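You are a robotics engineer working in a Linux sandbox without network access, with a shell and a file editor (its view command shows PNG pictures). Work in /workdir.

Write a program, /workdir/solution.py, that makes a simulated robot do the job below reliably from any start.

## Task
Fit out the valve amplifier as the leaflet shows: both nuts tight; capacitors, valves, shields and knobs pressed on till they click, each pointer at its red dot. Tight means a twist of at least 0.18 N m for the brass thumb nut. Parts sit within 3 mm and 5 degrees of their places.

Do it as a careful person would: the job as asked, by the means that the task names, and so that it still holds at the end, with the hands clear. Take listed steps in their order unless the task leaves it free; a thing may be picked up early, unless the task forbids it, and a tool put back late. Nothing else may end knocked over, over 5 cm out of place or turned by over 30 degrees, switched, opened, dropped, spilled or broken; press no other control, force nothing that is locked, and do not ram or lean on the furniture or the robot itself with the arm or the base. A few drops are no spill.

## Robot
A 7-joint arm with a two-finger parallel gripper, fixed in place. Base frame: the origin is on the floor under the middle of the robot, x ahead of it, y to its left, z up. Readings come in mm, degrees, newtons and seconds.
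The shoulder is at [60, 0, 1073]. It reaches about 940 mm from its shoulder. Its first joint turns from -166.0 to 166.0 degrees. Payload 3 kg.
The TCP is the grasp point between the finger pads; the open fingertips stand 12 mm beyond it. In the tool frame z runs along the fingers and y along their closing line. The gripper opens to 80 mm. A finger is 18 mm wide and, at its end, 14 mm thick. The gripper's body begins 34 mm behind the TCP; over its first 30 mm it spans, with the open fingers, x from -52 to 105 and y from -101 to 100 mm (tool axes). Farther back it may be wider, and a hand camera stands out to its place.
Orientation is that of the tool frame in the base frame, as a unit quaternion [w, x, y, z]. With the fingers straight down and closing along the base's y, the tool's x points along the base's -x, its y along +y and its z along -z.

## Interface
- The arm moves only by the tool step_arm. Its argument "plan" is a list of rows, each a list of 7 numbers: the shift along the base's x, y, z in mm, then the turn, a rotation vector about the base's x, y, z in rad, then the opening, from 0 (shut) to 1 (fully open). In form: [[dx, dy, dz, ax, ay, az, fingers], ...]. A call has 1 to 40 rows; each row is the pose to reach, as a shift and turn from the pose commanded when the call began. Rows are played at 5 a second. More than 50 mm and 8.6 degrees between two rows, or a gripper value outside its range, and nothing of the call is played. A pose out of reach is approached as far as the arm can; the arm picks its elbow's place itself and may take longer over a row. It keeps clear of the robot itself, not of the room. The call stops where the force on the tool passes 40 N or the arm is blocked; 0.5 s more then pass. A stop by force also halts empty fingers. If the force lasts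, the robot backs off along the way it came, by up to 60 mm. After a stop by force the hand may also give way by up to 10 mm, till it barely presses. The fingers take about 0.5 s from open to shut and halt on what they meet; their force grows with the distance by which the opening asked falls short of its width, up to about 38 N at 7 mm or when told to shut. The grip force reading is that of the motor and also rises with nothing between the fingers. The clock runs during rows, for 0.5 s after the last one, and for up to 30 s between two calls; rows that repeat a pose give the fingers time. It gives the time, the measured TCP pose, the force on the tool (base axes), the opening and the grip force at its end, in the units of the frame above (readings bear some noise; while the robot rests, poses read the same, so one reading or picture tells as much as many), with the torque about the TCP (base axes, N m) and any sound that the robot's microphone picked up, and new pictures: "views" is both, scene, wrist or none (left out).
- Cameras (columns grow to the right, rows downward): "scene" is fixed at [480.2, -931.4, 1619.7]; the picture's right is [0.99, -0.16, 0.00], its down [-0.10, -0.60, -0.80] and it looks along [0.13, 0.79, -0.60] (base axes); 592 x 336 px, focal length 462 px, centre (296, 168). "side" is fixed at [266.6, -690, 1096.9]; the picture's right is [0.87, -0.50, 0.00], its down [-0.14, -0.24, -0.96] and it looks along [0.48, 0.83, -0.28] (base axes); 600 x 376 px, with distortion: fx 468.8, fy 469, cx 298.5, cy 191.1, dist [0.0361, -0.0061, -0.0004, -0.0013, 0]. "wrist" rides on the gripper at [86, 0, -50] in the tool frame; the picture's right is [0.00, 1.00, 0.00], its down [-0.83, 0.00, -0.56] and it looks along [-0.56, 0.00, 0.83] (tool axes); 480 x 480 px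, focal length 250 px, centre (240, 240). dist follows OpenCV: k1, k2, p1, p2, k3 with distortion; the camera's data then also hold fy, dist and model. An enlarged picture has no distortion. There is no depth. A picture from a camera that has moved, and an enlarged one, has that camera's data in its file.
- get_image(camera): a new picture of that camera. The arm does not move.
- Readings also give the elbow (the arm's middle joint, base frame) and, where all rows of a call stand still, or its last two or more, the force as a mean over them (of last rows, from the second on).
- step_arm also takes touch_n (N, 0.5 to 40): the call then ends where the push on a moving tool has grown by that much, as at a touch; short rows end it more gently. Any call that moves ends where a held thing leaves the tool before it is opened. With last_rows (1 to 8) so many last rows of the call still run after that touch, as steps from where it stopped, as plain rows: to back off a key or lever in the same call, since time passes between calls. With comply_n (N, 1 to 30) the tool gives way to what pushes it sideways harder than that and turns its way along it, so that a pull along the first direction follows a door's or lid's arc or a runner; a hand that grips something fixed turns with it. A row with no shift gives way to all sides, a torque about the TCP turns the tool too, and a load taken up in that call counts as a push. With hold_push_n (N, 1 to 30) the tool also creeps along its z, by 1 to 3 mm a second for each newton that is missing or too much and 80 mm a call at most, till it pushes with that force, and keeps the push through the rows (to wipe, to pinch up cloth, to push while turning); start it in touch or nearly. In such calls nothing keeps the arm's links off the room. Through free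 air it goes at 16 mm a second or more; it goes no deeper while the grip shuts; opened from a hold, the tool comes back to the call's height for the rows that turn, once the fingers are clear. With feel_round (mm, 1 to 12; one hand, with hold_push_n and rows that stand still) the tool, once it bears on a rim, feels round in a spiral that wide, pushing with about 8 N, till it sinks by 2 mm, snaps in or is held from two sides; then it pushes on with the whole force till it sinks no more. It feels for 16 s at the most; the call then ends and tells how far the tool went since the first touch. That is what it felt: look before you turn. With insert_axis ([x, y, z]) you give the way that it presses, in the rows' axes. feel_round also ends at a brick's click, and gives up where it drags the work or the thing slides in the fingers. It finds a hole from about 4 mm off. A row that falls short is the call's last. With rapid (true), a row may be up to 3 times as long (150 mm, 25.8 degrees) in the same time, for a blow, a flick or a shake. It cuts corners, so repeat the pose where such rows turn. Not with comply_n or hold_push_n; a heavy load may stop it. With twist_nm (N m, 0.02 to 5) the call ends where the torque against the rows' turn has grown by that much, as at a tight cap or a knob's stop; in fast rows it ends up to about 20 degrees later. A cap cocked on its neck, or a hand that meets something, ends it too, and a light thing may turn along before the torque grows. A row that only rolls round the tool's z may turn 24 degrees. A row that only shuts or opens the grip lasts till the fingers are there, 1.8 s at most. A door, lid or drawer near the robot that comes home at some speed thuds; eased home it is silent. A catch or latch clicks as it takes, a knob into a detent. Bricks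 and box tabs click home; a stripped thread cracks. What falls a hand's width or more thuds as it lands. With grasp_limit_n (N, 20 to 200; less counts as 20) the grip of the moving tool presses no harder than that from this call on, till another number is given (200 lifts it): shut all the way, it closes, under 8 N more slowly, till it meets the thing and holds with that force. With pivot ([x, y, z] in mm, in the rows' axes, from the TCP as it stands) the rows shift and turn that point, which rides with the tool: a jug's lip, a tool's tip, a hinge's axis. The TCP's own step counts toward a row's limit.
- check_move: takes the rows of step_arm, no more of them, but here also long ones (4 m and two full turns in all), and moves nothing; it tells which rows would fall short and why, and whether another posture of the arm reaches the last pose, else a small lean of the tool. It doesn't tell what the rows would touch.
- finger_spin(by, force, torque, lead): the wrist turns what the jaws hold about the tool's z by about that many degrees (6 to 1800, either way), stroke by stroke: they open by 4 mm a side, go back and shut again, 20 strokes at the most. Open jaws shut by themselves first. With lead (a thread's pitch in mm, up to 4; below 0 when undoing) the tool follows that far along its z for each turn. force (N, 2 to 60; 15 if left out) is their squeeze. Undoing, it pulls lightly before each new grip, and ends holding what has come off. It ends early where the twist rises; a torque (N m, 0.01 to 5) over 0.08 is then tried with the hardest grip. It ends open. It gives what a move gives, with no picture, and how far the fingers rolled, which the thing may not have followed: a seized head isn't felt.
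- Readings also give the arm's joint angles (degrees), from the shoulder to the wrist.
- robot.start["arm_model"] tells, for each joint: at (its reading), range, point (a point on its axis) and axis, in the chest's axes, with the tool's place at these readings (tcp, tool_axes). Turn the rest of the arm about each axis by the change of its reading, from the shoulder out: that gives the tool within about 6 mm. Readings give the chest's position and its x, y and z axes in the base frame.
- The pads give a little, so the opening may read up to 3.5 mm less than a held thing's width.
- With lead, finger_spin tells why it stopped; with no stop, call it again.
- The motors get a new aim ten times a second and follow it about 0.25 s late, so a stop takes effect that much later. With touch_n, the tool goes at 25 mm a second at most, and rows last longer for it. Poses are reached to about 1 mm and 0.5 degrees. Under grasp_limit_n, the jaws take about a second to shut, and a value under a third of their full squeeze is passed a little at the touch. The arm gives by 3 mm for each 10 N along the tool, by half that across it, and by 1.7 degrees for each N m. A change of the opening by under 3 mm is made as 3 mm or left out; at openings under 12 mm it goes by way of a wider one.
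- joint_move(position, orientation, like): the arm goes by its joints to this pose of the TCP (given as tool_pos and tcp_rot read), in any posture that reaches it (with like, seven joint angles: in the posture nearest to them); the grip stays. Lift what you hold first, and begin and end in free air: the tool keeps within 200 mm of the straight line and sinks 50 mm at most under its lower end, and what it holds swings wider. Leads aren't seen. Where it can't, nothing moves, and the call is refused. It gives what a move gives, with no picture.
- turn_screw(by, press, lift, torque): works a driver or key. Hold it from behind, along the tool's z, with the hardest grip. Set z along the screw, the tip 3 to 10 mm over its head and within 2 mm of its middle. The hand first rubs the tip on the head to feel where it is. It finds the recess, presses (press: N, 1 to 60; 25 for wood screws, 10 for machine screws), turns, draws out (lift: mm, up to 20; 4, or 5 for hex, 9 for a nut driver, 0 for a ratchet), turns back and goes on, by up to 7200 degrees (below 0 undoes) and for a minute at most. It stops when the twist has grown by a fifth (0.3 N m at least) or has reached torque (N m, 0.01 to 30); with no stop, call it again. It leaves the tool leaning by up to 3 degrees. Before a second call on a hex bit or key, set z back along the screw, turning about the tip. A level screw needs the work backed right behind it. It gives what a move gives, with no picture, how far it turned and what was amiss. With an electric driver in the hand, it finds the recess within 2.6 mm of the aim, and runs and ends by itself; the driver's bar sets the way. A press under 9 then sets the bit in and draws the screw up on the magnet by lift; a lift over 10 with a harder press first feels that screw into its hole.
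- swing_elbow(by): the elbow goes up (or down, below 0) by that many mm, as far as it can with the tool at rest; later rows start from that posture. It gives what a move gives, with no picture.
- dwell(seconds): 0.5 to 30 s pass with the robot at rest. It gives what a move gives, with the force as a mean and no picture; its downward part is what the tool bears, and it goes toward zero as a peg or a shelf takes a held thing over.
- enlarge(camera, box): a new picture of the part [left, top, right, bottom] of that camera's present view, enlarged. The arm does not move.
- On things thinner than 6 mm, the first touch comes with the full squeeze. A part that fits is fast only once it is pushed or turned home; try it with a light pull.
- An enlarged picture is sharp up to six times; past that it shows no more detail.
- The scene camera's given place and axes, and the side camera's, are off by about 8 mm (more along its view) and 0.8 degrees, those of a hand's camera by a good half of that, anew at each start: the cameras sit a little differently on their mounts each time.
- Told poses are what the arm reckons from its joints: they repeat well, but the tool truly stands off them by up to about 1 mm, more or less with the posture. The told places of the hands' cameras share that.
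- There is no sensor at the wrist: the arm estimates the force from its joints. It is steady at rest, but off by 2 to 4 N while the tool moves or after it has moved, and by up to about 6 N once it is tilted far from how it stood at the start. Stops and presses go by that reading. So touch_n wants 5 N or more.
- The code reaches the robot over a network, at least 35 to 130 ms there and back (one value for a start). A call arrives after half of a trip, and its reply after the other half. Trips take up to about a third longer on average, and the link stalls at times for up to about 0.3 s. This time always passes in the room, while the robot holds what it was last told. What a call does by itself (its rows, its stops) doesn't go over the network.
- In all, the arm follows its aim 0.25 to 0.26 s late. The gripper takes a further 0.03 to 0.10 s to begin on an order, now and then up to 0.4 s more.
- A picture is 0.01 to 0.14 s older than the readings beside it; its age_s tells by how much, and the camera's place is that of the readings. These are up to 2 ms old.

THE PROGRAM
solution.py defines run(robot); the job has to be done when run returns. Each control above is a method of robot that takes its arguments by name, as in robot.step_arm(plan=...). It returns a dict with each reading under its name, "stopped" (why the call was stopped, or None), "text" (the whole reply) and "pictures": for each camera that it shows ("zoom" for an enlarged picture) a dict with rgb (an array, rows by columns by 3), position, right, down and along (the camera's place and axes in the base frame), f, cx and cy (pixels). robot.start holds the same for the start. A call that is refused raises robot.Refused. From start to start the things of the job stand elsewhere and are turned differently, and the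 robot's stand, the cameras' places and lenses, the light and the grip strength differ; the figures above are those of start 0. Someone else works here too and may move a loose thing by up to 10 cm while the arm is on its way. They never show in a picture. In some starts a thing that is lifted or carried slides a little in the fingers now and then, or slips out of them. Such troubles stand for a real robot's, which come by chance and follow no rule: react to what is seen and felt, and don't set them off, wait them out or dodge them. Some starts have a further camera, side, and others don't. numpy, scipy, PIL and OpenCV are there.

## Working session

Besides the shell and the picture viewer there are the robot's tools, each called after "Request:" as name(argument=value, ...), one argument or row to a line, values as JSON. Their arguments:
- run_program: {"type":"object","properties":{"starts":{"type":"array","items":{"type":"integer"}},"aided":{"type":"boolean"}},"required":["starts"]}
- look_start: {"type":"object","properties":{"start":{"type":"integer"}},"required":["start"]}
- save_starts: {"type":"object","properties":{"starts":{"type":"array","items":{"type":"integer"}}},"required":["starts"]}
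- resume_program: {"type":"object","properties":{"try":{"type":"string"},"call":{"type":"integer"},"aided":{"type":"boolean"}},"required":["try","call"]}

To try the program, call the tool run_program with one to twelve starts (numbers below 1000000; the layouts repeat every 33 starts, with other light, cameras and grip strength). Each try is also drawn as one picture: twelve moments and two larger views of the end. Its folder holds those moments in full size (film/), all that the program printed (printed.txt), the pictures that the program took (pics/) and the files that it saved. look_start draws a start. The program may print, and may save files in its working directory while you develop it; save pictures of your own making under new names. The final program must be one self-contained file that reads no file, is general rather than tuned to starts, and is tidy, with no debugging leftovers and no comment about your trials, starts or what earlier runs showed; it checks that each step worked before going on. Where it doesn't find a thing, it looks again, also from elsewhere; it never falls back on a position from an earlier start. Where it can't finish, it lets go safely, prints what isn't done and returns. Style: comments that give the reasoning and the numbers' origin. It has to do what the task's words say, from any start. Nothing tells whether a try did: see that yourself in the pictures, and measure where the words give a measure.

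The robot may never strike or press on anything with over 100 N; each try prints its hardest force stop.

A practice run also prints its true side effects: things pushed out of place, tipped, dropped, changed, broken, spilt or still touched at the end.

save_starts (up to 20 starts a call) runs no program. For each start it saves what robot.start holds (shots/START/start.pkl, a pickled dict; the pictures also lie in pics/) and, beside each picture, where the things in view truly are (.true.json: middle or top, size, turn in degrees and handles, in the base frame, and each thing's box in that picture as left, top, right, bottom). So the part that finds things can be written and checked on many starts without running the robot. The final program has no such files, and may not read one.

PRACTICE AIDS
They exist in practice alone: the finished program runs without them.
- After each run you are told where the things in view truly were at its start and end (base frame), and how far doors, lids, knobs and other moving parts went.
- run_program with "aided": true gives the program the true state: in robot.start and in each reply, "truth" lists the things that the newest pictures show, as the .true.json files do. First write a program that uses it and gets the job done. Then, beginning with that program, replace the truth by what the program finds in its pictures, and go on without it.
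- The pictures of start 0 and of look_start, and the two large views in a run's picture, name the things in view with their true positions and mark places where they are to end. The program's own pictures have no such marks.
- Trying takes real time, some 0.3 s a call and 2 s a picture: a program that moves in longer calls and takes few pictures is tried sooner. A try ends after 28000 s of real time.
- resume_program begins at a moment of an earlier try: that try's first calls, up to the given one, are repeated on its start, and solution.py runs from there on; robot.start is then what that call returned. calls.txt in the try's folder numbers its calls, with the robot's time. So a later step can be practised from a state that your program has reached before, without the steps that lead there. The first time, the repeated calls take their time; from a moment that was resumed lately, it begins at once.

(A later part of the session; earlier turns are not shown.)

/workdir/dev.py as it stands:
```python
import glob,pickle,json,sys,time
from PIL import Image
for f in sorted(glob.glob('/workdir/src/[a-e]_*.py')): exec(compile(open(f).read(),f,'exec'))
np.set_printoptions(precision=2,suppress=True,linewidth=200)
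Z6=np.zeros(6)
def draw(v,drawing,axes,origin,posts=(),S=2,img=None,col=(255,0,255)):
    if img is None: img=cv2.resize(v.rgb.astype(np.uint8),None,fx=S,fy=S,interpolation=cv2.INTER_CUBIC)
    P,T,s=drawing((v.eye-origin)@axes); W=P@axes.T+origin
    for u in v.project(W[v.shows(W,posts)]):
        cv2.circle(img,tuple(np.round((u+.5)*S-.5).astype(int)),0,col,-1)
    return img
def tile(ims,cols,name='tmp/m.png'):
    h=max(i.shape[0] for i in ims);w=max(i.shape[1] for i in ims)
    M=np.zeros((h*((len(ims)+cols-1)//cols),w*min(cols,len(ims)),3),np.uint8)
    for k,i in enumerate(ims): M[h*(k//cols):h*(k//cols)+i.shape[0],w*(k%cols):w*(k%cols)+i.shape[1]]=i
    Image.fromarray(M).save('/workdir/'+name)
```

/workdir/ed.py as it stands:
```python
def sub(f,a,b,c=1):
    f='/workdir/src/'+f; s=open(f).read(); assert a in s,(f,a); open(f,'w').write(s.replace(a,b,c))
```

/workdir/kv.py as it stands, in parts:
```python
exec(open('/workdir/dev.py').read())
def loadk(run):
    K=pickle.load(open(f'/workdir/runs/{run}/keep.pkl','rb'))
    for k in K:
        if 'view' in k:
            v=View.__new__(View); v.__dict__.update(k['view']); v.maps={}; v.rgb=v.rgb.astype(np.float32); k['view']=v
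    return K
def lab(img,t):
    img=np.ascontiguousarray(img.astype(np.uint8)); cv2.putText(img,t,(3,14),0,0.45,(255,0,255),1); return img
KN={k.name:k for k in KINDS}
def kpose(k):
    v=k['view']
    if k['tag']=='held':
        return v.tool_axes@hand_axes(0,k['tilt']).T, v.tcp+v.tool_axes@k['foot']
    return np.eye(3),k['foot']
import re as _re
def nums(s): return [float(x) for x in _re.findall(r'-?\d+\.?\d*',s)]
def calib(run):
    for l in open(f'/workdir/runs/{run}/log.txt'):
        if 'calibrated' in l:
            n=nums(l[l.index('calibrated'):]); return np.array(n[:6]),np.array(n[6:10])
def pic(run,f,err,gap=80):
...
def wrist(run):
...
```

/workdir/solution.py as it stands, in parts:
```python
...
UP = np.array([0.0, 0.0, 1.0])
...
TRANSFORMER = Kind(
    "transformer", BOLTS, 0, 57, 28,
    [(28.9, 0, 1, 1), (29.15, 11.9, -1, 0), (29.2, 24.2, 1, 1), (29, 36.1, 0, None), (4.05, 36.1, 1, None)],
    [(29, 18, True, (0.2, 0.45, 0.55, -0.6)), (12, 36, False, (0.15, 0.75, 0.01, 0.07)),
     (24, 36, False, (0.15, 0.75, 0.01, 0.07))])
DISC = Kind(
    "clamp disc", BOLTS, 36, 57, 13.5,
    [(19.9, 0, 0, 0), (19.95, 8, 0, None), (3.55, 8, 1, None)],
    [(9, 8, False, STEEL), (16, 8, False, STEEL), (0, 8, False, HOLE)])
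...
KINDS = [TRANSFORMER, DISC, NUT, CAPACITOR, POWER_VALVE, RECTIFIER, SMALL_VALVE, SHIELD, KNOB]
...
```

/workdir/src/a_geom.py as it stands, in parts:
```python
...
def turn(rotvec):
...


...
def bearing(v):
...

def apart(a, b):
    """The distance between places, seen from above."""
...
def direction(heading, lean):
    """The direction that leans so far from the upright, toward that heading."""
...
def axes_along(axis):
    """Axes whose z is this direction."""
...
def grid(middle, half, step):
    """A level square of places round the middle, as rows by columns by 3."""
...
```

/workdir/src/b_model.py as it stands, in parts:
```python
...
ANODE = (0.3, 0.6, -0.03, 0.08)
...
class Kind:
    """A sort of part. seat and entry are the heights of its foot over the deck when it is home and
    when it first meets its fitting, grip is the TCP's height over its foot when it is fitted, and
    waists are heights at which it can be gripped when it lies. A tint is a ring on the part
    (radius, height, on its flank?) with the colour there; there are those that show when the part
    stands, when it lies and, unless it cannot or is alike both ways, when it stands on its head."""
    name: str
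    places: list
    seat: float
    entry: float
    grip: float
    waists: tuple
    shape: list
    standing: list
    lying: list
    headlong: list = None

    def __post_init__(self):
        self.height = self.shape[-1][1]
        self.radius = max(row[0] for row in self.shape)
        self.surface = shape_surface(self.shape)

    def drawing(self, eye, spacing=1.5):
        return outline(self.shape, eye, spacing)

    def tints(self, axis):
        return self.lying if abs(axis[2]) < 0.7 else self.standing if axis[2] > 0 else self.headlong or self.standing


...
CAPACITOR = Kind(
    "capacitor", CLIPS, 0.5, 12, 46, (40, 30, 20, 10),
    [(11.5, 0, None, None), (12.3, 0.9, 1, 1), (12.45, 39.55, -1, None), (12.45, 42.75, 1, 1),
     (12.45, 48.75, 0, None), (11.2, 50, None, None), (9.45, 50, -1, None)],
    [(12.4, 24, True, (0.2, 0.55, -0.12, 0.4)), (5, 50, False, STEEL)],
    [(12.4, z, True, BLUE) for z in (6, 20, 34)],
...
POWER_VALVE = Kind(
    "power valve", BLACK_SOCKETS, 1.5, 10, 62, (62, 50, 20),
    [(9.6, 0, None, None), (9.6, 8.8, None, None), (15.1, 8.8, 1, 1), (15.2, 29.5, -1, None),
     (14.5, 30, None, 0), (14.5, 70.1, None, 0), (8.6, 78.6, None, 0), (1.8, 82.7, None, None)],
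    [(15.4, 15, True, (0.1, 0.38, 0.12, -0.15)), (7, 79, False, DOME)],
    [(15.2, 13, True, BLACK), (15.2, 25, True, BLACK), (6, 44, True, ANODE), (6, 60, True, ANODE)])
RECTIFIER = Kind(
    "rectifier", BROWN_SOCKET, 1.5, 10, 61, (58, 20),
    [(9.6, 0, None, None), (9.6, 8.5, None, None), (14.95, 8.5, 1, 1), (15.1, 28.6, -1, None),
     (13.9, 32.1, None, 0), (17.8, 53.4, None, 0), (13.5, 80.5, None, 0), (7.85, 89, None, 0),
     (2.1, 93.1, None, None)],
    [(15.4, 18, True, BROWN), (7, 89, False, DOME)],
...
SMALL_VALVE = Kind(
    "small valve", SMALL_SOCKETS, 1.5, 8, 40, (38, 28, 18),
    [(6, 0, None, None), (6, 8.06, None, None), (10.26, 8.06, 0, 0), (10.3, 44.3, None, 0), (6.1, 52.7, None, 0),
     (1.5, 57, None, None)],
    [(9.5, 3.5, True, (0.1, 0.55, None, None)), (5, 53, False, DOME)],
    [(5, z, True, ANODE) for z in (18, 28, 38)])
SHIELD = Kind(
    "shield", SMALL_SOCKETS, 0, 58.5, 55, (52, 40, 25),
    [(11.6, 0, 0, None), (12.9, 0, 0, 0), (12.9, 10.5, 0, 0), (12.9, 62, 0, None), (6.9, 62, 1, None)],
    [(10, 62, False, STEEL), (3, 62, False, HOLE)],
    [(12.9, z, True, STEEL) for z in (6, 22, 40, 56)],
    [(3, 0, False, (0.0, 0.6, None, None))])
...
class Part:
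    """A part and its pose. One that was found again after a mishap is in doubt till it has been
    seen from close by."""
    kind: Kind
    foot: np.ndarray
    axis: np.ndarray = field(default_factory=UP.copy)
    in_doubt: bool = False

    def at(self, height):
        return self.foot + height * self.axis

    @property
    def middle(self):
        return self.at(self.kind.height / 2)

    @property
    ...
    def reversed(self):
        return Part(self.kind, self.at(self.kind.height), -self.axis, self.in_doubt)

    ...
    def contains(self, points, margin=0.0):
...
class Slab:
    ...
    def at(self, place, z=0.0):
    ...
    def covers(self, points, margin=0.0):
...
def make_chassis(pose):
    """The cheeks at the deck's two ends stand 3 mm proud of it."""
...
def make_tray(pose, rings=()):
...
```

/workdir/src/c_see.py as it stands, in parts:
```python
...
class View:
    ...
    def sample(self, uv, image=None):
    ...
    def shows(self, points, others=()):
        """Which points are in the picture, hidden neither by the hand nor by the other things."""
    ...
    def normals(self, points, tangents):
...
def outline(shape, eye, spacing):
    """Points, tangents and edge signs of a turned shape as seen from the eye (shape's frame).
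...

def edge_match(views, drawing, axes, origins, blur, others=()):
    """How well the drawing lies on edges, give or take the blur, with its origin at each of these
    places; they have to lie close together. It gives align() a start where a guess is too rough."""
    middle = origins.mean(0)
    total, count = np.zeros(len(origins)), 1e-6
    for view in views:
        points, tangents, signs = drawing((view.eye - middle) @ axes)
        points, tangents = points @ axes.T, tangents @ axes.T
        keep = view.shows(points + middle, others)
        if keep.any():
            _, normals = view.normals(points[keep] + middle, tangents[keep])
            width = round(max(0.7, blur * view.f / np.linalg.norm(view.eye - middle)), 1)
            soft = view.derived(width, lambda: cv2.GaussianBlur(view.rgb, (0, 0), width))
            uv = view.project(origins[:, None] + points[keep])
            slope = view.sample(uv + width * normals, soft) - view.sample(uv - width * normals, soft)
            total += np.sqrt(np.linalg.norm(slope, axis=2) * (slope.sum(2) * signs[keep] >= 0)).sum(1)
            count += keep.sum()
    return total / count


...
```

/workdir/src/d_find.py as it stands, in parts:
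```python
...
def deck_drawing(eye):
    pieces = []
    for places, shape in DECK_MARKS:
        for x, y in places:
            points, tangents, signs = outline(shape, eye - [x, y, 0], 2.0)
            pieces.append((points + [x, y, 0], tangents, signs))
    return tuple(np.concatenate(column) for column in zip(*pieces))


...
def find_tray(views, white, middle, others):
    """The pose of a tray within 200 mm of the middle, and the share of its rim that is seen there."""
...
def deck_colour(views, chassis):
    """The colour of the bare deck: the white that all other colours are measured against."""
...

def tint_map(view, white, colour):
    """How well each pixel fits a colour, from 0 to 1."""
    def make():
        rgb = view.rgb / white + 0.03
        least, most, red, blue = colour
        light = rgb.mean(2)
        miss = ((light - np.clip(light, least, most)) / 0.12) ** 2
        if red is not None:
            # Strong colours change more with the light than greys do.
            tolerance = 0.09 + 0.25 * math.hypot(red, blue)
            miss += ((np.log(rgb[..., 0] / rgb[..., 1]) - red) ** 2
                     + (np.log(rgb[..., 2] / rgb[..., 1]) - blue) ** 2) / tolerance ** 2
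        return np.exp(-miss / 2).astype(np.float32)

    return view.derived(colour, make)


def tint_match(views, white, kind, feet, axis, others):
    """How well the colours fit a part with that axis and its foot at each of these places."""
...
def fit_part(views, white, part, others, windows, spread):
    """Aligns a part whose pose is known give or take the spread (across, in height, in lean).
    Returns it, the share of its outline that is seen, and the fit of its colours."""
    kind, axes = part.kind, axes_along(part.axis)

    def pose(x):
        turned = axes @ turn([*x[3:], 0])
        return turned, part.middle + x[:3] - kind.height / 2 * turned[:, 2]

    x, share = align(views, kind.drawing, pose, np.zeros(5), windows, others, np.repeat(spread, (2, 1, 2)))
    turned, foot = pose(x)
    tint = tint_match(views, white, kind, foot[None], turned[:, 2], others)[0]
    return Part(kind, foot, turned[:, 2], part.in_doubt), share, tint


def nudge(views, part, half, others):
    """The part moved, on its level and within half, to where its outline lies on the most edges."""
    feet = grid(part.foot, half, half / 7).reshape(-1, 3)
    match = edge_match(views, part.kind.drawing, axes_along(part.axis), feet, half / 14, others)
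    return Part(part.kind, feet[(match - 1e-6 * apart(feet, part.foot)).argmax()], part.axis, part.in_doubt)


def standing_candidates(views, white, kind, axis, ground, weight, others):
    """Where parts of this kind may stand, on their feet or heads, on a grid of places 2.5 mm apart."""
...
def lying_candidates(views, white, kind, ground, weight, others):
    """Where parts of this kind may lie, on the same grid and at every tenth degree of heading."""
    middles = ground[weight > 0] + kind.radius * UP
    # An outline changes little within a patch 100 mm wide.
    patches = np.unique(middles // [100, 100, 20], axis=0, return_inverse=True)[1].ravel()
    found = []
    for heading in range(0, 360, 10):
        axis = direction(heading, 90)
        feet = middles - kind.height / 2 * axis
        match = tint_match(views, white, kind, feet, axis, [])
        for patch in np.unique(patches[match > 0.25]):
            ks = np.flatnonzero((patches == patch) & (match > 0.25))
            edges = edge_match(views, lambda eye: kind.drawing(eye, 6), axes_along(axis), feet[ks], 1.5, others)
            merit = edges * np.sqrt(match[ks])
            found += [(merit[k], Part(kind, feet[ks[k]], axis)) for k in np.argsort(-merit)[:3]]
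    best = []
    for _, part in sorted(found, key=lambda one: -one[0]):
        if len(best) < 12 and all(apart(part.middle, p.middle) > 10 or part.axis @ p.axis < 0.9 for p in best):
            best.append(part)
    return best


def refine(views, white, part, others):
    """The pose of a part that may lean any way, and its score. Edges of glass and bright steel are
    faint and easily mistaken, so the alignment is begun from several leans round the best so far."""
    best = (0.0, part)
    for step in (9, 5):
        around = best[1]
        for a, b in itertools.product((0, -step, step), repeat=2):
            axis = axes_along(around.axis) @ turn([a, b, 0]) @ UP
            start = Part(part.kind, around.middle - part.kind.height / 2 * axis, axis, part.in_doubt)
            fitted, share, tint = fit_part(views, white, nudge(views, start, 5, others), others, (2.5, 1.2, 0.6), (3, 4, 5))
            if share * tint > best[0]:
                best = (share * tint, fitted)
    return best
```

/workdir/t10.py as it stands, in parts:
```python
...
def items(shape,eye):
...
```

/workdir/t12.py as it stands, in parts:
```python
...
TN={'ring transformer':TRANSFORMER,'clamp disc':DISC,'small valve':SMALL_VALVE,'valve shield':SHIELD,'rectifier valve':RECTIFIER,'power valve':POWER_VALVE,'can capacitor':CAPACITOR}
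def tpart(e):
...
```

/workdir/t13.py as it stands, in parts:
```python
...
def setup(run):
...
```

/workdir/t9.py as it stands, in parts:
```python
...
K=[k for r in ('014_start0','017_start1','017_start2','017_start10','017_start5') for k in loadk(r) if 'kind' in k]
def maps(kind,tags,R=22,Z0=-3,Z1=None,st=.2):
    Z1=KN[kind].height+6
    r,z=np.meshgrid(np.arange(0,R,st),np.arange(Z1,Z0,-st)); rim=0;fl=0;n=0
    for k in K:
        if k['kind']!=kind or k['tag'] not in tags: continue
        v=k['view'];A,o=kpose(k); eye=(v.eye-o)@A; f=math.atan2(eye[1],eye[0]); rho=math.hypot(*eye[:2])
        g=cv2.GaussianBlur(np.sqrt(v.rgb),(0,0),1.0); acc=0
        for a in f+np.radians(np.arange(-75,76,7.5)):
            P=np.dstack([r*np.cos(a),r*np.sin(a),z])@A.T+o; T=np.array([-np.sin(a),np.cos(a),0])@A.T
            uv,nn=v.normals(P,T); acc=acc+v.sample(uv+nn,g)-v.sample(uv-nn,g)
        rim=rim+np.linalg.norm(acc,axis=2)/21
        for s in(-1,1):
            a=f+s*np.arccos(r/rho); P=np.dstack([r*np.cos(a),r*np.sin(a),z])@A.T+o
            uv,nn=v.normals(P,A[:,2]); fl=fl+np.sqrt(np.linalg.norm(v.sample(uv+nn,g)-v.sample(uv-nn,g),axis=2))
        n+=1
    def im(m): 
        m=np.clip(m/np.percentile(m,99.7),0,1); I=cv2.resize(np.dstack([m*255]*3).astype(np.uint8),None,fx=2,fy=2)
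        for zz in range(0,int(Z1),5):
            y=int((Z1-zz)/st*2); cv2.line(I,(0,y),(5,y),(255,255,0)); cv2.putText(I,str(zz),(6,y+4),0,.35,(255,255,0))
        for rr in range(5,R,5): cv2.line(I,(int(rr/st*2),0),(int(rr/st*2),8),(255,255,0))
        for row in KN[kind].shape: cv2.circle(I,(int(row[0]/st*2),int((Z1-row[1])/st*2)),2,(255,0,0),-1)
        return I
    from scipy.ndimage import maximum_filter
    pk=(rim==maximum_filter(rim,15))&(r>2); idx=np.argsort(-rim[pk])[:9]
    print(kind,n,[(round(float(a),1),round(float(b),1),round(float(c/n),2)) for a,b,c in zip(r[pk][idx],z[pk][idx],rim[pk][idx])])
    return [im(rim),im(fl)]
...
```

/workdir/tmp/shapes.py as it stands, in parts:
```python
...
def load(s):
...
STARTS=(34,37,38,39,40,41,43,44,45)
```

```bash
cd /workdir && python3 - <<'E'
from ed import sub
sub('d_find.py','''    for step in (9, 5):
        around = best[1]
        for a, b in itertools.product((0, -step, step), repeat=2):
            axis = axes_along(around.axis) @ turn([a, b, 0]) @ UP
            start = Part(part.kind, around.middle - part.kind.height / 2 * axis, axis, part.in_doubt)
            fitted, share, tint = fit_part(views, white, nudge(views, start, 5, others), others, (2.5, 1.2, 0.6), (3, 4, 5))
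''','''    for step in (14, 8, 4):
        around = best[1]
        for a, b in itertools.product((0, -step, step), repeat=2):
            axis = axes_along(around.axis) @ turn([a, b, 0]) @ UP
            start = nudge(views, Part(part.kind, around.middle - part.kind.height / 2 * axis, axis), step, others)
            fitted, share, tint = fit_part(views, white, start, others, (3, 1.5, 0.7), (3, 4, 5))
''')
sub('d_find.py','turned[:, 2], part.in_doubt), share','turned[:, 2]), share')
sub('d_find.py','part.axis, part.in_doubt)','part.axis)')
sub('b_model.py','''    """A part and its pose. One that was found again after a mishap is in doubt till it has been
    seen from close by."""
''','')
sub('b_model.py','    in_doubt: bool = False\n','')
sub('b_model.py','-self.axis, self.in_doubt)','-self.axis)')
E
cat > t14.py <<'E'
exec(open('/workdir/t13.py').read().split("if __name__=='__main__':\n  for run,jobs")[0])
def truthpart(e,V,white,ch):
    kind=TN[e['name']]; c=np.array(e['centre'])+[.8,-1.5,-.4]
    if e['tilt']<3: return Part(kind,c-kind.height/2*UP)
for run,jobs in (('022_start10',[(0,(-10,320)),(4,(-60,0))]),('021_start5',[(0,(-10,320))])):
    K,A,ch,white,ground=setup(run); N=[k for k in K if k['tag']=='near']
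    for i,place in jobs:
        V=[k['view'] for k in A[i:i+3]]; G=ground(grid(ch.at(place),180,2.5)); T=[e for e in A[i]['truth'] if e['name'] in TN]
        known=[p for p in (truthpart(e,V,white,ch) for e in T) if p]
        fallen=[e for e in T if e['tilt']>3 and abs(np.array(e['centre'])-ch.at(place))[:2].max()<170]
        for kind in [CAPACITOR,POWER_VALVE,RECTIFIER,SHIELD,SMALL_VALVE]:
            E=[e for e in fallen if TN[e['name']] is kind]
            if not E: continue
            W=np.ones(G.shape[:2])
            for p in known: W[p.contains(G+kind.radius*UP,3)]=0
            O=[ch]+known
            C=standing_candidates(V,white,kind,UP,G,W,O)+lying_candidates(V,white,kind,G,W,O)
            R=sorted([fit_part(V,white,c,O,(4,2,1),(4,4,10)) for c in C],key=lambda r:-r[1]*r[2]); out=[]
            for p,sh,ti in R:
                if all(np.linalg.norm(p.middle-q.middle)>15 for q,_,_ in out): out.append((p,sh,ti))
            print(kind.name,len(E))
            for p,sh,ti in out[:4]:
                e=min(E,key=lambda e:np.linalg.norm(p.middle-e['centre'])); d=np.linalg.norm(p.middle-e['centre']); s='   %.2f*%.2f L%.0f d%.0f'%(sh,ti,p.lean,d)
                if d<30:
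                    t0=time.time(); Z=[n['view'] for n in N if n['thing']['centre']==e['centre']]
                    a,q=refine(Z,white,p,O); b,r=refine(Z,white,q.reversed(),O)
                    if b>a: a,b,q=b,a,r; s+=' flipped'
                    s+='  -> %.2f (rev %.2f) L%.1f/%d h%.0f d%s %.0fs'%(a,b,q.lean,e['tilt'],bearing(q.axis),q.middle-e['centre'],time.time()-t0); known.append(q)
                print(s)
E
time python3 t14.py
```

```text
tray [655.28 429.24 744.28   0.33] 0.7160686427457098
tray [ 670.31 -219.98  744.34    4.7 ] 0.6131202691337259
capacitor 1
   0.78*0.95 L90 d2  -> 0.86 (rev 0.56) L90.0/90 h-43 d[ 1.07 -1.76 -0.95] 2s
   0.39*0.27 L2 d79
   0.33*0.30 L3 d26 flipped  -> 0.21 (rev 0.11) L148.5/90 h-80 d[ -1.89 -20.78   7.26] 2s
   0.25*0.31 L2 d191
power valve 2
   0.68*0.87 L89 d3  -> 0.63 (rev 0.22) L92.5/91 h62 d[ 0.04 -2.87 -0.19] 2s
   0.67*0.80 L89 d3  -> 0.58 (rev 0.21) L89.9/91 h116 d[ 0.75 -1.18 -0.05] 2s
   0.49*0.54 L92 d18 flipped  -> 0.62 (rev 0.21) L92.8/91 h62 d[ 0.01 -2.92 -0.28] 2s
   0.55*0.47 L93 d17 flipped  -> 0.59 (rev 0.20) L89.9/91 h116 d[ 0.75 -1.17 -0.05] 2s
rectifier 1
   0.41*0.75 L93 d12  -> 0.16 (rev 0.01) L75.6/110 h69 d[ 0.13 -0.72 -4.87] 2s
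   0.35*0.57 L2 d291
   0.42*0.47 L100 d63
   0.35*0.50 L2 d34
small valve 2
   0.71*0.85 L92 d3 flipped  -> 0.85 (rev 0.64) L88.0/90 h-12 d[ 0.48 -1.76 -0.54] 2s
   0.93*0.58 L3 d199
   0.63*0.84 L91 d13  -> 0.90 (rev 0.79) L94.5/98 h166 d[ 1.42 -1.55  0.36] 2s
   0.54*0.73 L0 d60
shield 1
   0.36*0.52 L1 d23 flipped  -> 0.35 (rev 0.15) L153.6/90 h50 d[-7.73  2.74 15.24] 3s
   0.38*0.38 L1 d220
   0.33*0.43 L2 d218
   0.39*0.31 L1 d237
small valve 1
   0.83*0.58 L3 d225
   0.50*0.70 L4 d225
   0.63*0.55 L5 d24 flipped  -> 0.42 (rev 0.34) L169.6/90 h-14 d[-8.04 -7.86 21.15] 2s
   0.53*0.64 L1 d79
tray [604.54 379.38 743.95  -1.61] 0.7033762057877814
tray [ 586.28 -273.78  743.83   -0.82] 0.5768942235558889
shield 1
   0.51*0.76 L83 d6  -> 0.68 (rev 0.61) L83.1/83 h138 d[ 0.13 -1.19 -1.37] 3s
   0.51*0.61 L90 d161
   0.29*0.67 L89 d18  -> 0.68 (rev 0.61) L83.1/83 h138 d[ 0.13 -1.19 -1.37] 2s
   0.43*0.32 L2 d199
real	1m28.170s
user	1m26.102s
sys	0m2.193s
```

```bash
cd /workdir && python3 - <<'E'
s=open('/workdir/src/d_find.py').read()
s=s[:s.index('def refine(')]+'''def refine(views, white, part, others):
    """The score and pose of a part from close views, where a guess at it may be 12 mm and 30 degrees
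    off and the wrong way round. Edges of glass and bright steel are faint and easily mistaken,
    so the alignment is begun from the best few of many poses."""
    kind, guesses = part.kind, []
    middles = np.concatenate([grid(part.middle + dz * UP, 12, 2).reshape(-1, 3) for dz in (-4, 0, 4, 8)])
    for way in (part.axis, -part.axis):
        for a, b in itertools.product(range(-30, 31, 10), repeat=2):
            axis = axes_along(way) @ turn([a, b, 0]) @ UP
            feet = middles - kind.height / 2 * axis
            merit = np.sqrt(tint_match(views, white, kind, feet, axis, [])) * edge_match(
                views, lambda eye: kind.drawing(eye, 5), axes_along(axis), feet, 1.2, others)
            guesses.append((merit.max() + 0 * way[0], Part(kind, feet[merit.argmax()], axis)))
    best = sorted(guesses[:49], key=lambda one: -one[0])[:6] + sorted(guesses[49:], key=lambda one: -one[0])[:6]
    fits = [fit_part(views, white, guess, others, (3, 1.5, 0.7, 0.5), (3, 3, 6)) for _, guess in best]
    return max(((share * tint, fitted) for fitted, share, tint in fits), key=lambda one: one[0])
'''
open('/workdir/src/d_find.py','w').write(s)
E
cat > t15.py <<'E'
exec(open('/workdir/t12.py').read().split("if __name__")[0])
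rng=np.random.default_rng(0); OUT=[]
for run in('022_start10','021_start5'):
    K=loadk(run); N=[k for k in K if k['tag']=='near']
    old={i:(f,a) for r,i,_,f,a in pickle.load(open('tmp/fallen.pkl','rb')) if r==run}
    for i in range(0,len(N),3):
        V=[n['view'] for n in N[i:i+3]]; e=N[i]['thing']; kind,c=tpart(e); white=N[i]['white']
        O=[Part(TN[t['name']],np.array(t['centre'])+[.8,-1.5,-.4-TN[t['name']].height/2]) for t in N[i]['truth'] if t['name'] in TN and t['tilt']<3]
        h=bearing(old[i][1]) if run[2]=='2' else 138
        ax=direction(h+rng.uniform(-10,10)+180*rng.integers(2),90 if abs(e['tilt']-90)<40 else 0); p=Part(kind,c+[*rng.uniform(-8,8,2),-2]-ax*kind.height/2,ax)
        t0=time.time(); sc,q=refine(V,white,p,O)
        print(kind.name,'%.2f L%.1f/%d h%.0f (%.0f)'%(sc,q.lean,e['tilt'],bearing(q.axis),h),q.middle-c,'%.0fs'%(time.time()-t0)); OUT.append((run,i,kind.name,q.foot,q.axis))
pickle.dump(OUT,open('tmp/fallen2.pkl','wb'))
E
python3 t15.py
cat > tmp/a.py <<'E'
exec(open('/workdir/t9.py').read().split("K=[k")[0])
src=open('/workdir/t9.py').read(); exec(src[src.index('def maps'):src.index("if __name__")])
K=[]; L={r:[k for k in loadk(r) if k['tag']=='near'] for r in('022_start10','021_start5')}
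for run,i,name,f,a in pickle.load(open('tmp/fallen2.pkl','rb')):
    for n in L[run][i:i+3]: K.append(dict(kind=name,tag='x',view=n['view'],pose=(axes_along(a),f)))
kpose=lambda k:k['pose']
ims=[]
for kind in ('power valve','rectifier','small valve','shield'): ims+=maps(kind,['x'])
tile(ims,8)
E
python3 tmp/a.py
```

```text
transformer 0.70 L9.7/170 h-85 (95) [ 1.18 -1.7  -1.09] 3s
clamp disc 0.74 L90.1/90 h75 (75) [ 0.49 -1.94 -0.68] 2s
small valve 0.76 L85.6/90 h76 (74) [ 1.37 -2.75 -2.3 ] 2s
small valve 0.71 L101.1/90 h169 (-20) [-1.54 -1.65 -4.6 ] 2s
small valve 0.87 L95.6/98 h164 (166) [ 1.72 -1.56  0.  ] 2s
shield 0.55 L88.4/90 h84 (-96) [ 0.85 -1.49 -0.48] 3s
rectifier 0.58 L110.8/110 h72 (72) [ 0.28 -1.93  0.01] 2s
power valve 0.54 L96.3/91 h115 (115) [ 1.88 -2.77 -2.1 ] 2s
power valve 0.53 L90.2/91 h63 (61) [-0.14 -2.22 -1.64] 3s
capacitor 0.86 L90.0/90 h-43 (-43) [ 1.07 -1.76 -0.97] 2s
shield 0.57 L84.4/83 h138 (138) [ 0.53 -1.39 -2.5 ] 3s
power valve 6 [(15.0, 29.5, 2.96), (11.0, 37.1, 2.32), (5.4, 36.3, 1.67), (12.8, 65.3, 1.61), (6.4, 65.5, 1.61), (14.6, 9.1, 1.52), (10.0, 65.5, 1.51), (5.8, 0.7, 1.3), (9.0, 28.3, 1.29)]
rectifier 3 [(12.2, 69.3, 2.29), (10.8, 36.1, 1.96), (15.0, 28.7, 1.94), (14.0, 9.3, 1.41), (6.8, 0.7, 1.37), (3.2, 1.3, 1.36), (2.4, 6.5, 1.25), (4.8, 76.9, 1.21), (15.0, 78.5, 0.89)]
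small valve 9 [(4.4, 14.0, 1.49), (8.2, 41.6, 1.48), (4.0, 40.2, 1.42), (9.2, 15.6, 1.32), (3.8, 44.2, 1.23), (5.2, 10.4, 1.22), (9.2, 11.8, 1.12), (5.8, 0.6, 1.08), (9.8, 8.2, 0.78)]
shield 6 [(4.2, -0.0, 2.28), (3.6, 65.6, 1.54), (8.0, 64.0, 1.39), (2.4, 59.4, 0.65), (14.4, 62.4, 0.63), (8.4, -2.8, 0.4), (12.0, 50.8, 0.34), (20.8, 43.8, 0.27), (13.2, 39.2, 0.26)]
```

View /workdir/tmp/m.png

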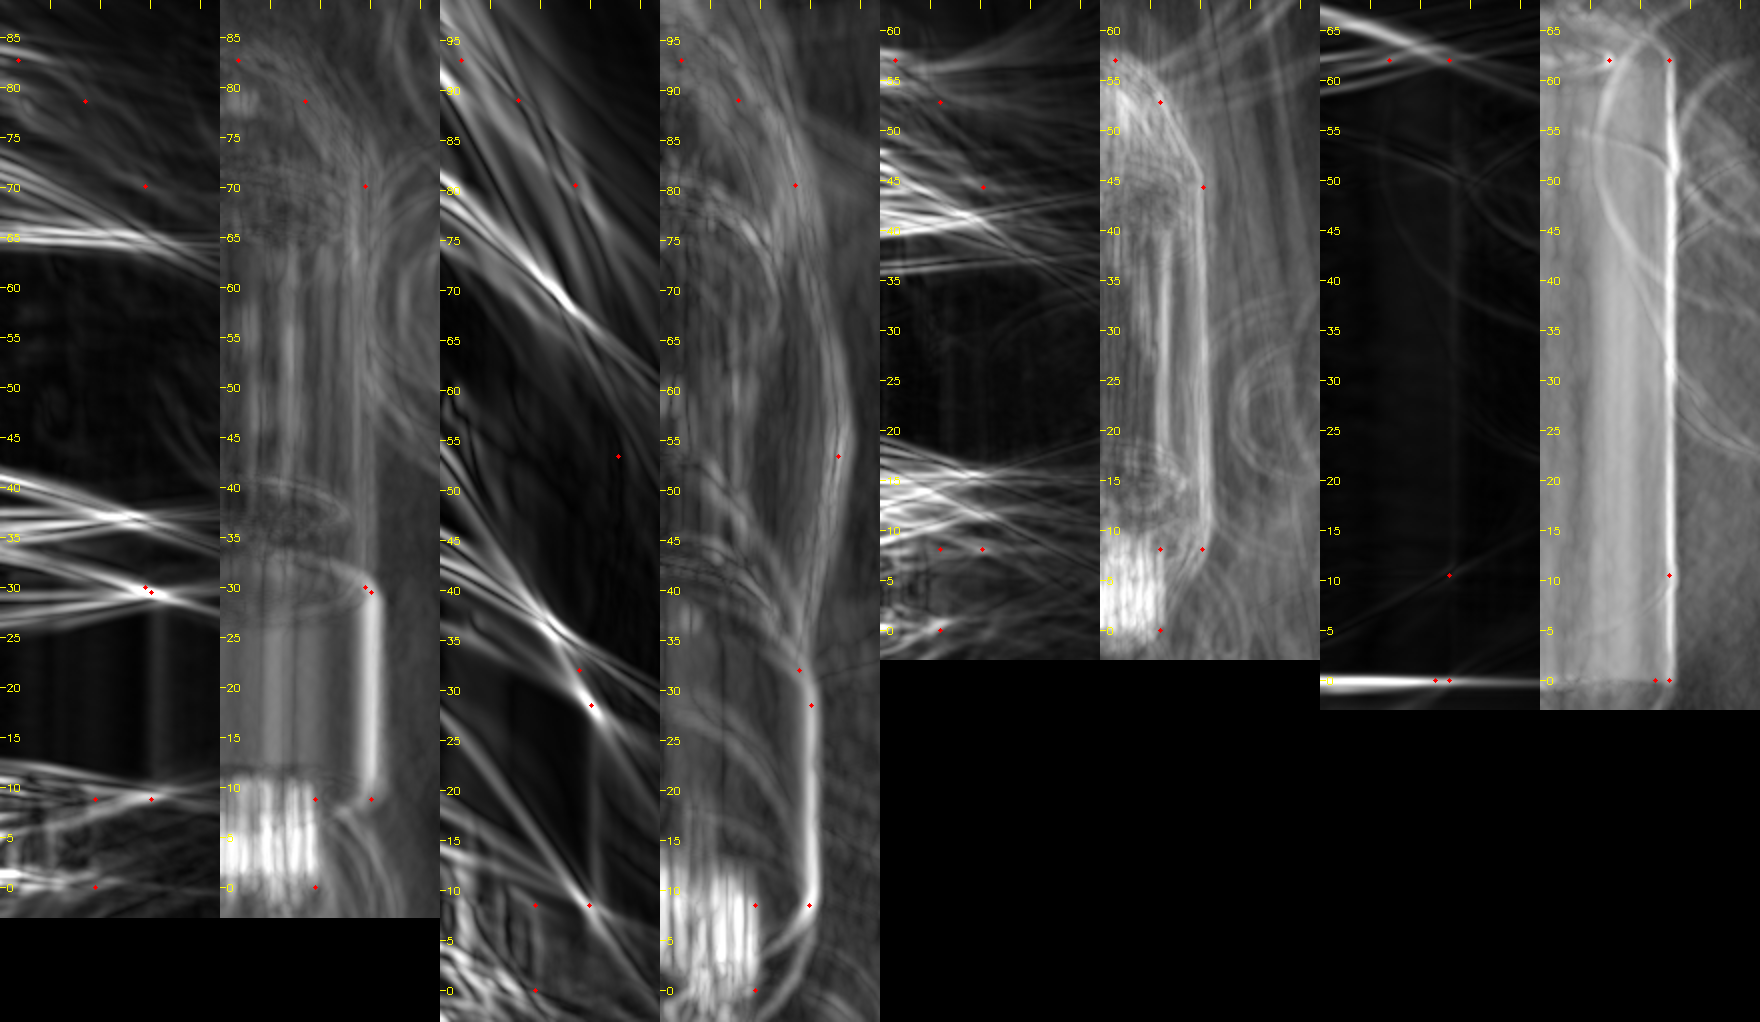

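```bash
cd /workdir && python3 - <<'E'
s=open('/workdir/src/d_find.py').read()
s=s[:s.index('def refine(')]+'''def poses_near(views, white, part, others, shift, swing, steps):
    """The part at leans of up to so many steps of swing from its own, each at its best place within
    twice as many steps of shift; those that lie on the most edges come first."""
    kind, found = part.kind, []
    middles = np.concatenate([grid(part.middle + k * shift * UP, 2 * steps * shift, shift).reshape(-1, 3)
                              for k in range(-2, 3)])
    for a, b in itertools.product(range(-steps, steps + 1), repeat=2):
        axis = axes_along(part.axis) @ turn([a * swing, b * swing, 0]) @ UP
        feet = middles - kind.height / 2 * axis
        merit = np.sqrt(tint_match(views, white, kind, feet, axis, [])) * edge_match(
            views, lambda eye: kind.drawing(eye, 2 + shift), axes_along(axis), feet, shift / 2, others)
        found.append((merit.max(), Part(kind, feet[merit.argmax()], axis)))
    return [part for _, part in sorted(found, key=lambda one: -one[0])]


def refine(views, white, part, others):
    """The score and pose of a part from close views, where a guess at it may be 12 mm and 30 degrees
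    off and the wrong way round. Edges of glass and bright steel are faint and easily mistaken,
    so the alignment is begun from the best few of many poses."""
    fits = []
    for way in (part, part.reversed()):
        for guess in poses_near(views, white, way, others, 2.2, 10, 3)[:3]:
            for shift, swing, steps in ((1.2, 4, 2), (0.6, 2, 1), (0.4, 1, 1)):
                guess = poses_near(views, white, guess, others, shift, swing, steps)[0]
            fitted, share, tint = fit_part(views, white, guess, others, (1, 0.6, 0.5), (2, 2, 4))
            fits.append((share * tint, fitted))
    return max(fits, key=lambda one: one[0])
'''
open('/workdir/src/d_find.py','w').write(s)
from ed import sub
sub('b_model.py','[(6, 0, None, None), (6, 8.06, None, None),','[(6, 0, None, 0), (6, 8.06, None, None),')
sub('b_model.py','[(9.6, 0, None, None), (9.6, 8.8,','[(9.6, 0, None, 0), (9.6, 8.8,')
sub('b_model.py','[(9.6, 0, None, None), (9.6, 8.5,','[(9.6, 0, None, 0), (9.6, 8.5,')
sub('b_model.py','(12.9, 0, 0, 0), (12.9, 10.5, 0, 0),','(12.9, 0, 0, 0), (12.9, 10.5, 0, 0),')
E
python3 t15.py
```

```text
transformer 0.70 L9.7/170 h-85 (95) [ 1.19 -1.7  -1.09] 8s
clamp disc 0.74 L90.1/90 h75 (75) [ 0.49 -1.94 -0.68] 4s
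small valve 0.79 L90.3/90 h73 (74) [ 1.26 -2.37 -0.71] 4s
small valve 0.64 L86.8/90 h-22 (-20) [ 1.12 -0.49 -2.78] 4s
small valve 0.82 L98.0/98 h163 (166) [ 1.69 -1.58  0.25] 4s
shield 0.29 L90.9/90 h-97 (-96) [-4.13 -0.88  1.57] 6s
rectifier 0.60 L110.4/110 h72 (72) [ 0.36 -1.81  0.07] 6s
power valve 0.54 L89.0/91 h115 (115) [ 0.79 -1.42 -0.27] 6s
power valve 0.60 L91.0/91 h61 (61) [ 0.31 -2.44  0.27] 5s
capacitor 0.86 L89.9/90 h-43 (-43) [ 1.07 -1.76 -0.98] 6s
shield 0.68 L83.2/83 h138 (138) [ 0.13 -1.18 -1.36] 6s
```

```bash
cd /workdir && cat > t15.py <<'E'
exec(open('/workdir/t12.py').read().split("if __name__")[0])
import multiprocessing as mp
cv2.setNumThreads(1)
H={0:95,3:75,6:73.5,9:-12,12:164,15:-96,18:72,21:115,24:61,27:-43}
CASES=[]
for run in('022_start10','021_start5'):
    K=loadk(run); N=[k for k in K if k['tag']=='near']
    for i in range(0,len(N),3): CASES.append((N[i:i+3],H[i] if run[2]=='2' else 138))
def one(a):
    c_,seed=a; N,h=CASES[c_]; rng=np.random.default_rng(seed*100+c_)
    V=[n['view'] for n in N]; e=N[0]['thing']; kind,c=tpart(e); white=N[0]['white']
    O=[Part(TN[t['name']],np.array(t['centre'])+[.8,-1.5,-.4-TN[t['name']].height/2]) for t in N[0]['truth'] if t['name'] in TN and t['tilt']<3]
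    ax=direction(h+rng.uniform(-10,10)+180*rng.integers(2),90 if abs(e['tilt']-90)<40 else 0); p=Part(kind,c+[*rng.uniform(-8,8,2),-2]-ax*kind.height/2,ax)
    t0=time.time(); sc,q=refine(V,white,p,O)
    d=q.axis@direction(h,e['tilt']); d=abs(d) if kind in(DISC,TRANSFORMER) else d
    return '%.2f a%.1f d%.1f'%(sc,math.degrees(math.acos(min(d,1))),np.linalg.norm(q.middle-c-[.8,-1.6,-.5])),time.time()-t0
if __name__=='__main__':
    with mp.Pool(2) as P: R=P.map(one,[(c,s) for c in range(len(CASES)) for s in range(3)])
    for c in range(len(CASES)): print(CASES[c][0][0]['thing']['name'][:12].ljust(12),' | '.join(r[0] for r in R[3*c:3*c+3]),'%.0fs'%R[3*c][1])
E
python3 - <<'E'
from ed import sub
sub('c_see.py','''            total += np.sqrt(np.linalg.norm(slope, axis=2) * (slope.sum(2) * signs[keep] >= 0)).sum(1)
''','''            # An edge differs from a slow change of shade in being steeper than what lies beside it.
            wide = view.sample(uv + 3 * width * normals, soft) - view.sample(uv - 3 * width * normals, soft)
            step = np.maximum(np.linalg.norm(slope, axis=2) - np.linalg.norm(wide - slope, axis=2) / 2, 0)
            total += (step / (step + 8) * (slope.sum(2) * signs[keep] >= 0)).sum(1)
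''')
E
OMP_NUM_THREADS=1 python3 t15.py
```

```text
ring transfo 0.70 a0.3 d0.7 | 0.70 a0.3 d0.7 | 0.70 a0.3 d0.7 9s
clamp disc   0.74 a0.4 d0.5 | 0.74 a0.4 d0.5 | 0.74 a0.4 d0.5 5s
small valve  0.84 a1.4 d0.9 | 0.80 a2.0 d1.4 | 0.72 a9.6 d2.1 4s
small valve  0.74 a160.6 d4.1 | 0.67 a18.5 d1.0 | 0.68 a157.5 d2.8 5s
small valve  0.82 a3.9 d1.1 | 0.82 a4.0 d1.1 | 0.81 a1.9 d1.2 5s
valve shield 0.66 a0.1 d0.2 | 0.54 a2.1 d1.3 | 0.66 a0.1 d0.1 7s
rectifier va 0.59 a0.6 d1.0 | 0.60 a0.6 d1.0 | 0.60 a0.5 d1.0 7s
power valve  0.59 a0.8 d0.9 | 0.58 a0.7 d0.6 | 0.54 a1.7 d0.4 7s
power valve  0.60 a0.6 d1.3 | 0.60 a1.2 d1.4 | 0.58 a2.5 d0.7 7s
can capacito 0.86 a0.1 d0.6 | 0.85 a0.1 d0.6 | 0.86 a0.1 d0.6 6s
valve shield 0.68 a0.2 d1.2 | 0.68 a0.2 d1.2 | 0.68 a0.2 d1.2 8s
```

```bash
cd /workdir && python3 - <<'E'
from ed import sub
sub('b_model.py','''    headlong: list = None
''','''    headlong: list = None
    inside: tuple = ()
''')
sub('b_model.py','''        return outline(self.shape, eye, spacing)
''','''        return joined(outline(shape, eye, spacing) for shape in (self.shape, *self.inside))
''')
sub('b_model.py','''    [(5, z, True, ANODE) for z in (18, 28, 38)])''','''    [(5, z, True, ANODE) for z in (18, 28, 38)],
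    inside=([(6.3, 16, None, 0), (6.3, 41, None, None)],))''')
sub('c_see.py','''def edge_match(''','''def joined(outlines):
    return tuple(np.concatenate(column) for column in zip(*outlines))


def edge_match(''')
sub('d_find.py','return tuple(np.concatenate(column) for column in zip(*pieces))','return joined(pieces)')
E
OMP_NUM_THREADS=1 python3 t15.py
```

```text
ring transfo 0.70 a0.3 d0.7 | 0.70 a0.3 d0.7 | 0.70 a0.3 d0.7 11s
clamp disc   0.74 a0.4 d0.5 | 0.74 a0.4 d0.5 | 0.74 a0.4 d0.5 5s
small valve  0.83 a1.9 d1.4 | 0.86 a1.0 d0.8 | 0.82 a2.5 d1.3 5s
small valve  0.70 a162.1 d3.8 | 0.81 a1.4 d0.5 | 0.67 a161.9 d4.2 6s
small valve  0.84 a3.8 d1.1 | 0.84 a2.0 d0.9 | 0.84 a3.8 d1.1 6s
valve shield 0.66 a0.1 d0.2 | 0.54 a2.1 d1.3 | 0.66 a0.1 d0.1 8s
rectifier va 0.59 a0.6 d1.0 | 0.60 a0.6 d1.0 | 0.60 a0.5 d1.0 7s
power valve  0.59 a0.8 d0.9 | 0.58 a0.7 d0.6 | 0.54 a1.7 d0.4 7s
power valve  0.60 a0.6 d1.3 | 0.60 a1.2 d1.4 | 0.58 a2.5 d0.7 7s
can capacito 0.86 a0.1 d0.6 | 0.85 a0.1 d0.6 | 0.86 a0.1 d0.6 7s
valve shield 0.68 a0.2 d1.2 | 0.68 a0.2 d1.2 | 0.68 a0.2 d1.2 8s
```

```bash
cd /workdir && python3 - <<'E'
from ed import sub
sub('d_find.py','''    twice as many steps of shift; those that lie on the most edges come first."""''','''    twice as many steps of shift, as (merit, part), the best first."""''')
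sub('d_find.py','''    return [part for _, part in sorted(found, key=lambda one: -one[0])]
''','''    return best_first(found)
''')
sub('d_find.py','''        for guess in poses_near(views, white, way, others, 2.2, 10, 3)[:3]:
            for shift, swing, steps in ((1.2, 4, 2), (0.6, 2, 1), (0.4, 1, 1)):
                guess = poses_near(views, white, guess, others, shift, swing, steps)[0]
            fitted''','''        guesses = poses_near(views, white, way, others, 2.2, 10, 3)
        for kept, shift, swing in ((12, 1.4, 4), (6, 1.0, 3), (4, 0.6, 2), (3, 0.4, 1)):
            guesses = best_first(poses_near(views, white, guess, others, shift, swing, 1)[0]
                                 for _, guess in guesses[:kept])
        for _, guess in guesses:
            fitted''')
sub('d_find.py','return max(fits, key=lambda one: one[0])','return best_first(fits)[0]')
sub('d_find.py','sorted(found, key=lambda one: -one[0]):','best_first(found):')
sub('d_find.py','def tint_map(','''def best_first(scored):
    return sorted(scored, key=lambda one: -one[0])


def tint_map(''')
E
OMP_NUM_THREADS=1 python3 t15.py
```

```text
ring transfo 0.70 a0.3 d0.7 | 0.70 a0.3 d0.7 | 0.70 a0.3 d0.7 11s
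clamp disc   0.74 a0.4 d0.5 | 0.74 a0.4 d0.5 | 0.74 a0.4 d0.5 6s
small valve  0.84 a2.2 d1.3 | 0.87 a2.1 d1.3 | 0.85 a1.8 d1.4 6s
small valve  0.76 a5.0 d0.4 | 0.79 a1.0 d1.1 | 0.76 a5.5 d1.3 6s
small valve  0.85 a2.6 d0.6 | 0.84 a3.8 d1.1 | 0.85 a2.5 d0.6 6s
valve shield 0.66 a0.1 d0.2 | 0.66 a0.2 d0.2 | 0.66 a0.2 d0.1 8s
rectifier va 0.60 a0.6 d1.0 | 0.60 a0.6 d1.0 | 0.60 a0.5 d1.0 7s
power valve  0.59 a0.8 d0.9 | 0.60 a0.9 d0.9 | 0.59 a0.8 d0.9 7s
power valve  0.59 a0.9 d1.4 | 0.59 a0.6 d1.3 | 0.60 a0.5 d1.3 7s
can capacito 0.85 a0.1 d0.6 | 0.85 a0.1 d0.6 | 0.85 a0.1 d0.6 7s
valve shield 0.68 a0.2 d1.2 | 0.68 a0.2 d1.2 | 0.68 a0.2 d1.2 9s
```

```bash
cd /workdir && cat > t16.py <<'E'
exec(open('/workdir/kv.py').read()); exec(open('tmp/shapes.py').read())
import multiprocessing as mp
cv2.setNumThreads(1)
KN2=dict(zip('transformer disc nut capacitor power rectifier small shield knob'.split(),KINDS))
def one(s):
    V,deck,parts=load(s); ch=make_chassis(deck); white=deck_colour(V[1:7],ch); out=f'{s} '
    for W,side in((V[7:9],320),(V[9:11],-320)):
        pose,sh=find_tray(W,white,ch.at((-10,side),-47),[ch]); tray=make_tray(pose)
        if side>0:
            c=np.mean([p for k,p in parts if k in('small','power','rectifier')],axis=0); out+='tray %s %.2f\n   '%((pose[:2]-c-[.8,-1.5]).round(1),sh)
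        G=grid(pose[:3],190,2.5); known=[]
        for name,kind in sorted(KN2.items(),key=lambda kv:kv[1] is SMALL_VALVE):
            T=[p for k,p in parts if k==name and (p[1]>deck[1])==(side>0)]
            w=np.where(tray.covers(G,-kind.radius),1,0.0)
            for p in known: w[p.contains(G+3*UP,kind.radius-6)]=0
            O=[ch]+known
            R=best_first((sh*ti,p) for p,sh,ti in (fit_part(W,white,c,O,(3,1.5,1),(5,1,.01)) for c in standing_candidates(W,white,kind,UP,G,w,O)))
            U=[]
            for sc,p in R:
                if all(apart(p.foot,q.foot)>10 for _,q in U): U.append((sc,p))
            tr=[sc for sc,p in U if T and min(np.linalg.norm(p.foot[:2]-t) for t in T)<8]; fa=[sc for sc,p in U if not(T and min(np.linalg.norm(p.foot[:2]-t) for t in T)<8)]
            if T: out+='%s %s%.2f/%.2f '%(name[:4],'' if len(tr)==len(T) else 'MISS ',min(tr or[0]),max(fa or[0]))
            elif fa and max(fa)>.3: out+='(%s %.2f) '%(name[:4],max(fa))
            known+=[p for sc,p in U if T and min(np.linalg.norm(p.foot[:2]-t) for t in T)<8]
    return out
if __name__=='__main__':
    with mp.Pool(2) as P: print('\n'.join(P.map(one,STARTS)))
E
OMP_NUM_THREADS=1 python3 t16.py
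```

```text
34 tray [3.2 3.1] 0.68
   capa 0.69/0.17 powe 0.38/0.24 rect 0.58/0.16 shie 0.85/0.00 smal 0.56/0.19 tran 0.74/0.00 disc 0.85/0.00 nut 0.84/0.06 knob 0.55/0.00 
37 tray [6.1 2. ] 0.67
   capa 0.69/0.25 powe 0.42/0.18 rect 0.51/0.16 shie 0.87/0.00 smal 0.48/0.23 tran 0.74/0.00 disc 0.88/0.00 nut 0.89/0.08 knob 0.54/0.00 (smal 0.31) 
38 tray [2.2 2.4] 0.64
   capa 0.54/0.21 powe 0.39/0.17 rect 0.58/0.18 shie 0.83/0.00 smal 0.50/0.26 tran 0.71/0.00 disc 0.81/0.00 nut 0.81/0.00 knob 0.52/0.00 
39 tray [1.6 2.3] 0.73
   capa 0.63/0.22 powe 0.46/0.19 rect 0.58/0.14 shie 0.58/0.01 smal 0.38/0.20 tran 0.61/0.08 disc 0.89/0.00 nut 0.89/0.00 knob 0.27/0.00 
40 tray [-1.7  1.3] 0.66
   capa 0.69/0.24 powe 0.46/0.33 rect 0.59/0.08 shie 0.92/0.00 smal 0.45/0.21 tran 0.76/0.00 disc 0.97/0.00 nut 0.89/0.00 knob 0.59/0.00 (smal 0.40) 
41 tray [0.3 3.4] 0.84
   capa 0.66/0.19 powe 0.43/0.19 rect 0.60/0.23 shie 0.89/0.00 smal 0.57/0.25 tran 0.78/0.00 disc 0.92/0.00 nut 0.91/0.25 knob 0.55/0.00 (smal 0.43) 
43 tray [1.5 0.7] 0.78
   capa 0.67/0.26 powe 0.53/0.18 rect 0.61/0.12 shie 0.86/0.00 smal 0.42/0.22 tran 0.74/0.00 disc 0.94/0.00 nut 0.89/0.00 knob 0.57/0.00 (smal 0.34) 
44 tray [0.2 0.3] 0.69
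   capa 0.60/0.21 powe 0.41/0.17 rect 0.56/0.19 shie 0.90/0.07 smal 0.47/0.25 tran 0.74/0.00 disc 0.85/0.00 nut 0.87/0.01 knob 0.63/0.00 
45 tray [-1.2  3.5] 0.80
   capa 0.70/0.18 powe 0.47/0.24 rect 0.52/0.21 shie 0.85/0.08 smal 0.45/0.35 tran 0.76/0.00 disc 0.92/0.07 nut 0.91/0.00 knob 0.53/0.00 (smal 0.41) 
```

```bash
cd /workdir && cat > tmp/a.py <<'E'
exec(open('/workdir/kv.py').read())
K=loadk('022_start10'); V=[k['view'] for k in K if k['tag'] in('near','close')]; V2=[k['view'] for k in K if k['tag']=='all']
c=np.array([650+.8,430-1.5,744.3]); ims=[]
for VV in (V,V2):
  for n,t,L in (([1,0,0],[0,1,0],(145,100)),([-1,0,0],[0,1,0],(145,100)),([0,1,0],[1,0,0],(115,130)),([0,-1,0],[1,0,0],(115,130))):
    n=np.array(n,float);t=np.array(t,float)
    o,z=np.meshgrid(np.arange(-14,8,.1),np.arange(14,-9,-.1)); acc=0*o; cnt=0
    for v in VV:
        g=cv2.GaussianBlur(np.sqrt(v.rgb),(0,0),1.0); a=0; m=0
        for s in np.arange(-L[1],L[1],6):
            if not v.shows((c+n*L[0]+t*s+np.array([[0,0,-9],[0,0,14]]))).all(): continue
            P=c+n*(L[0]+o[...,None])+t*s+z[...,None]*UP; uv,nn=v.normals(P,t); a=a+v.sample(uv+nn,g)-v.sample(uv-nn,g); m+=1
        if m>3: e=np.linalg.norm(a,axis=2); acc+=e/e.max(); cnt+=1
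    I=np.dstack([acc/max(acc.max(),1e-6)*255]*3).astype(np.uint8); I=cv2.resize(I,None,fx=2,fy=2)
    for oo in(-10,-5,0,5):
        for zz in(-5,0,5,10): cv2.circle(I,(int((oo+14)*20),int((14-zz)*20)),2,(255,0,0) if (oo,zz)!=(0,0) else (0,255,0),-1)
    ims.append(lab(I,f'{n} {cnt}'))
tile(ims,4)
E
python3 tmp/a.py
```

```text
(no output)
```

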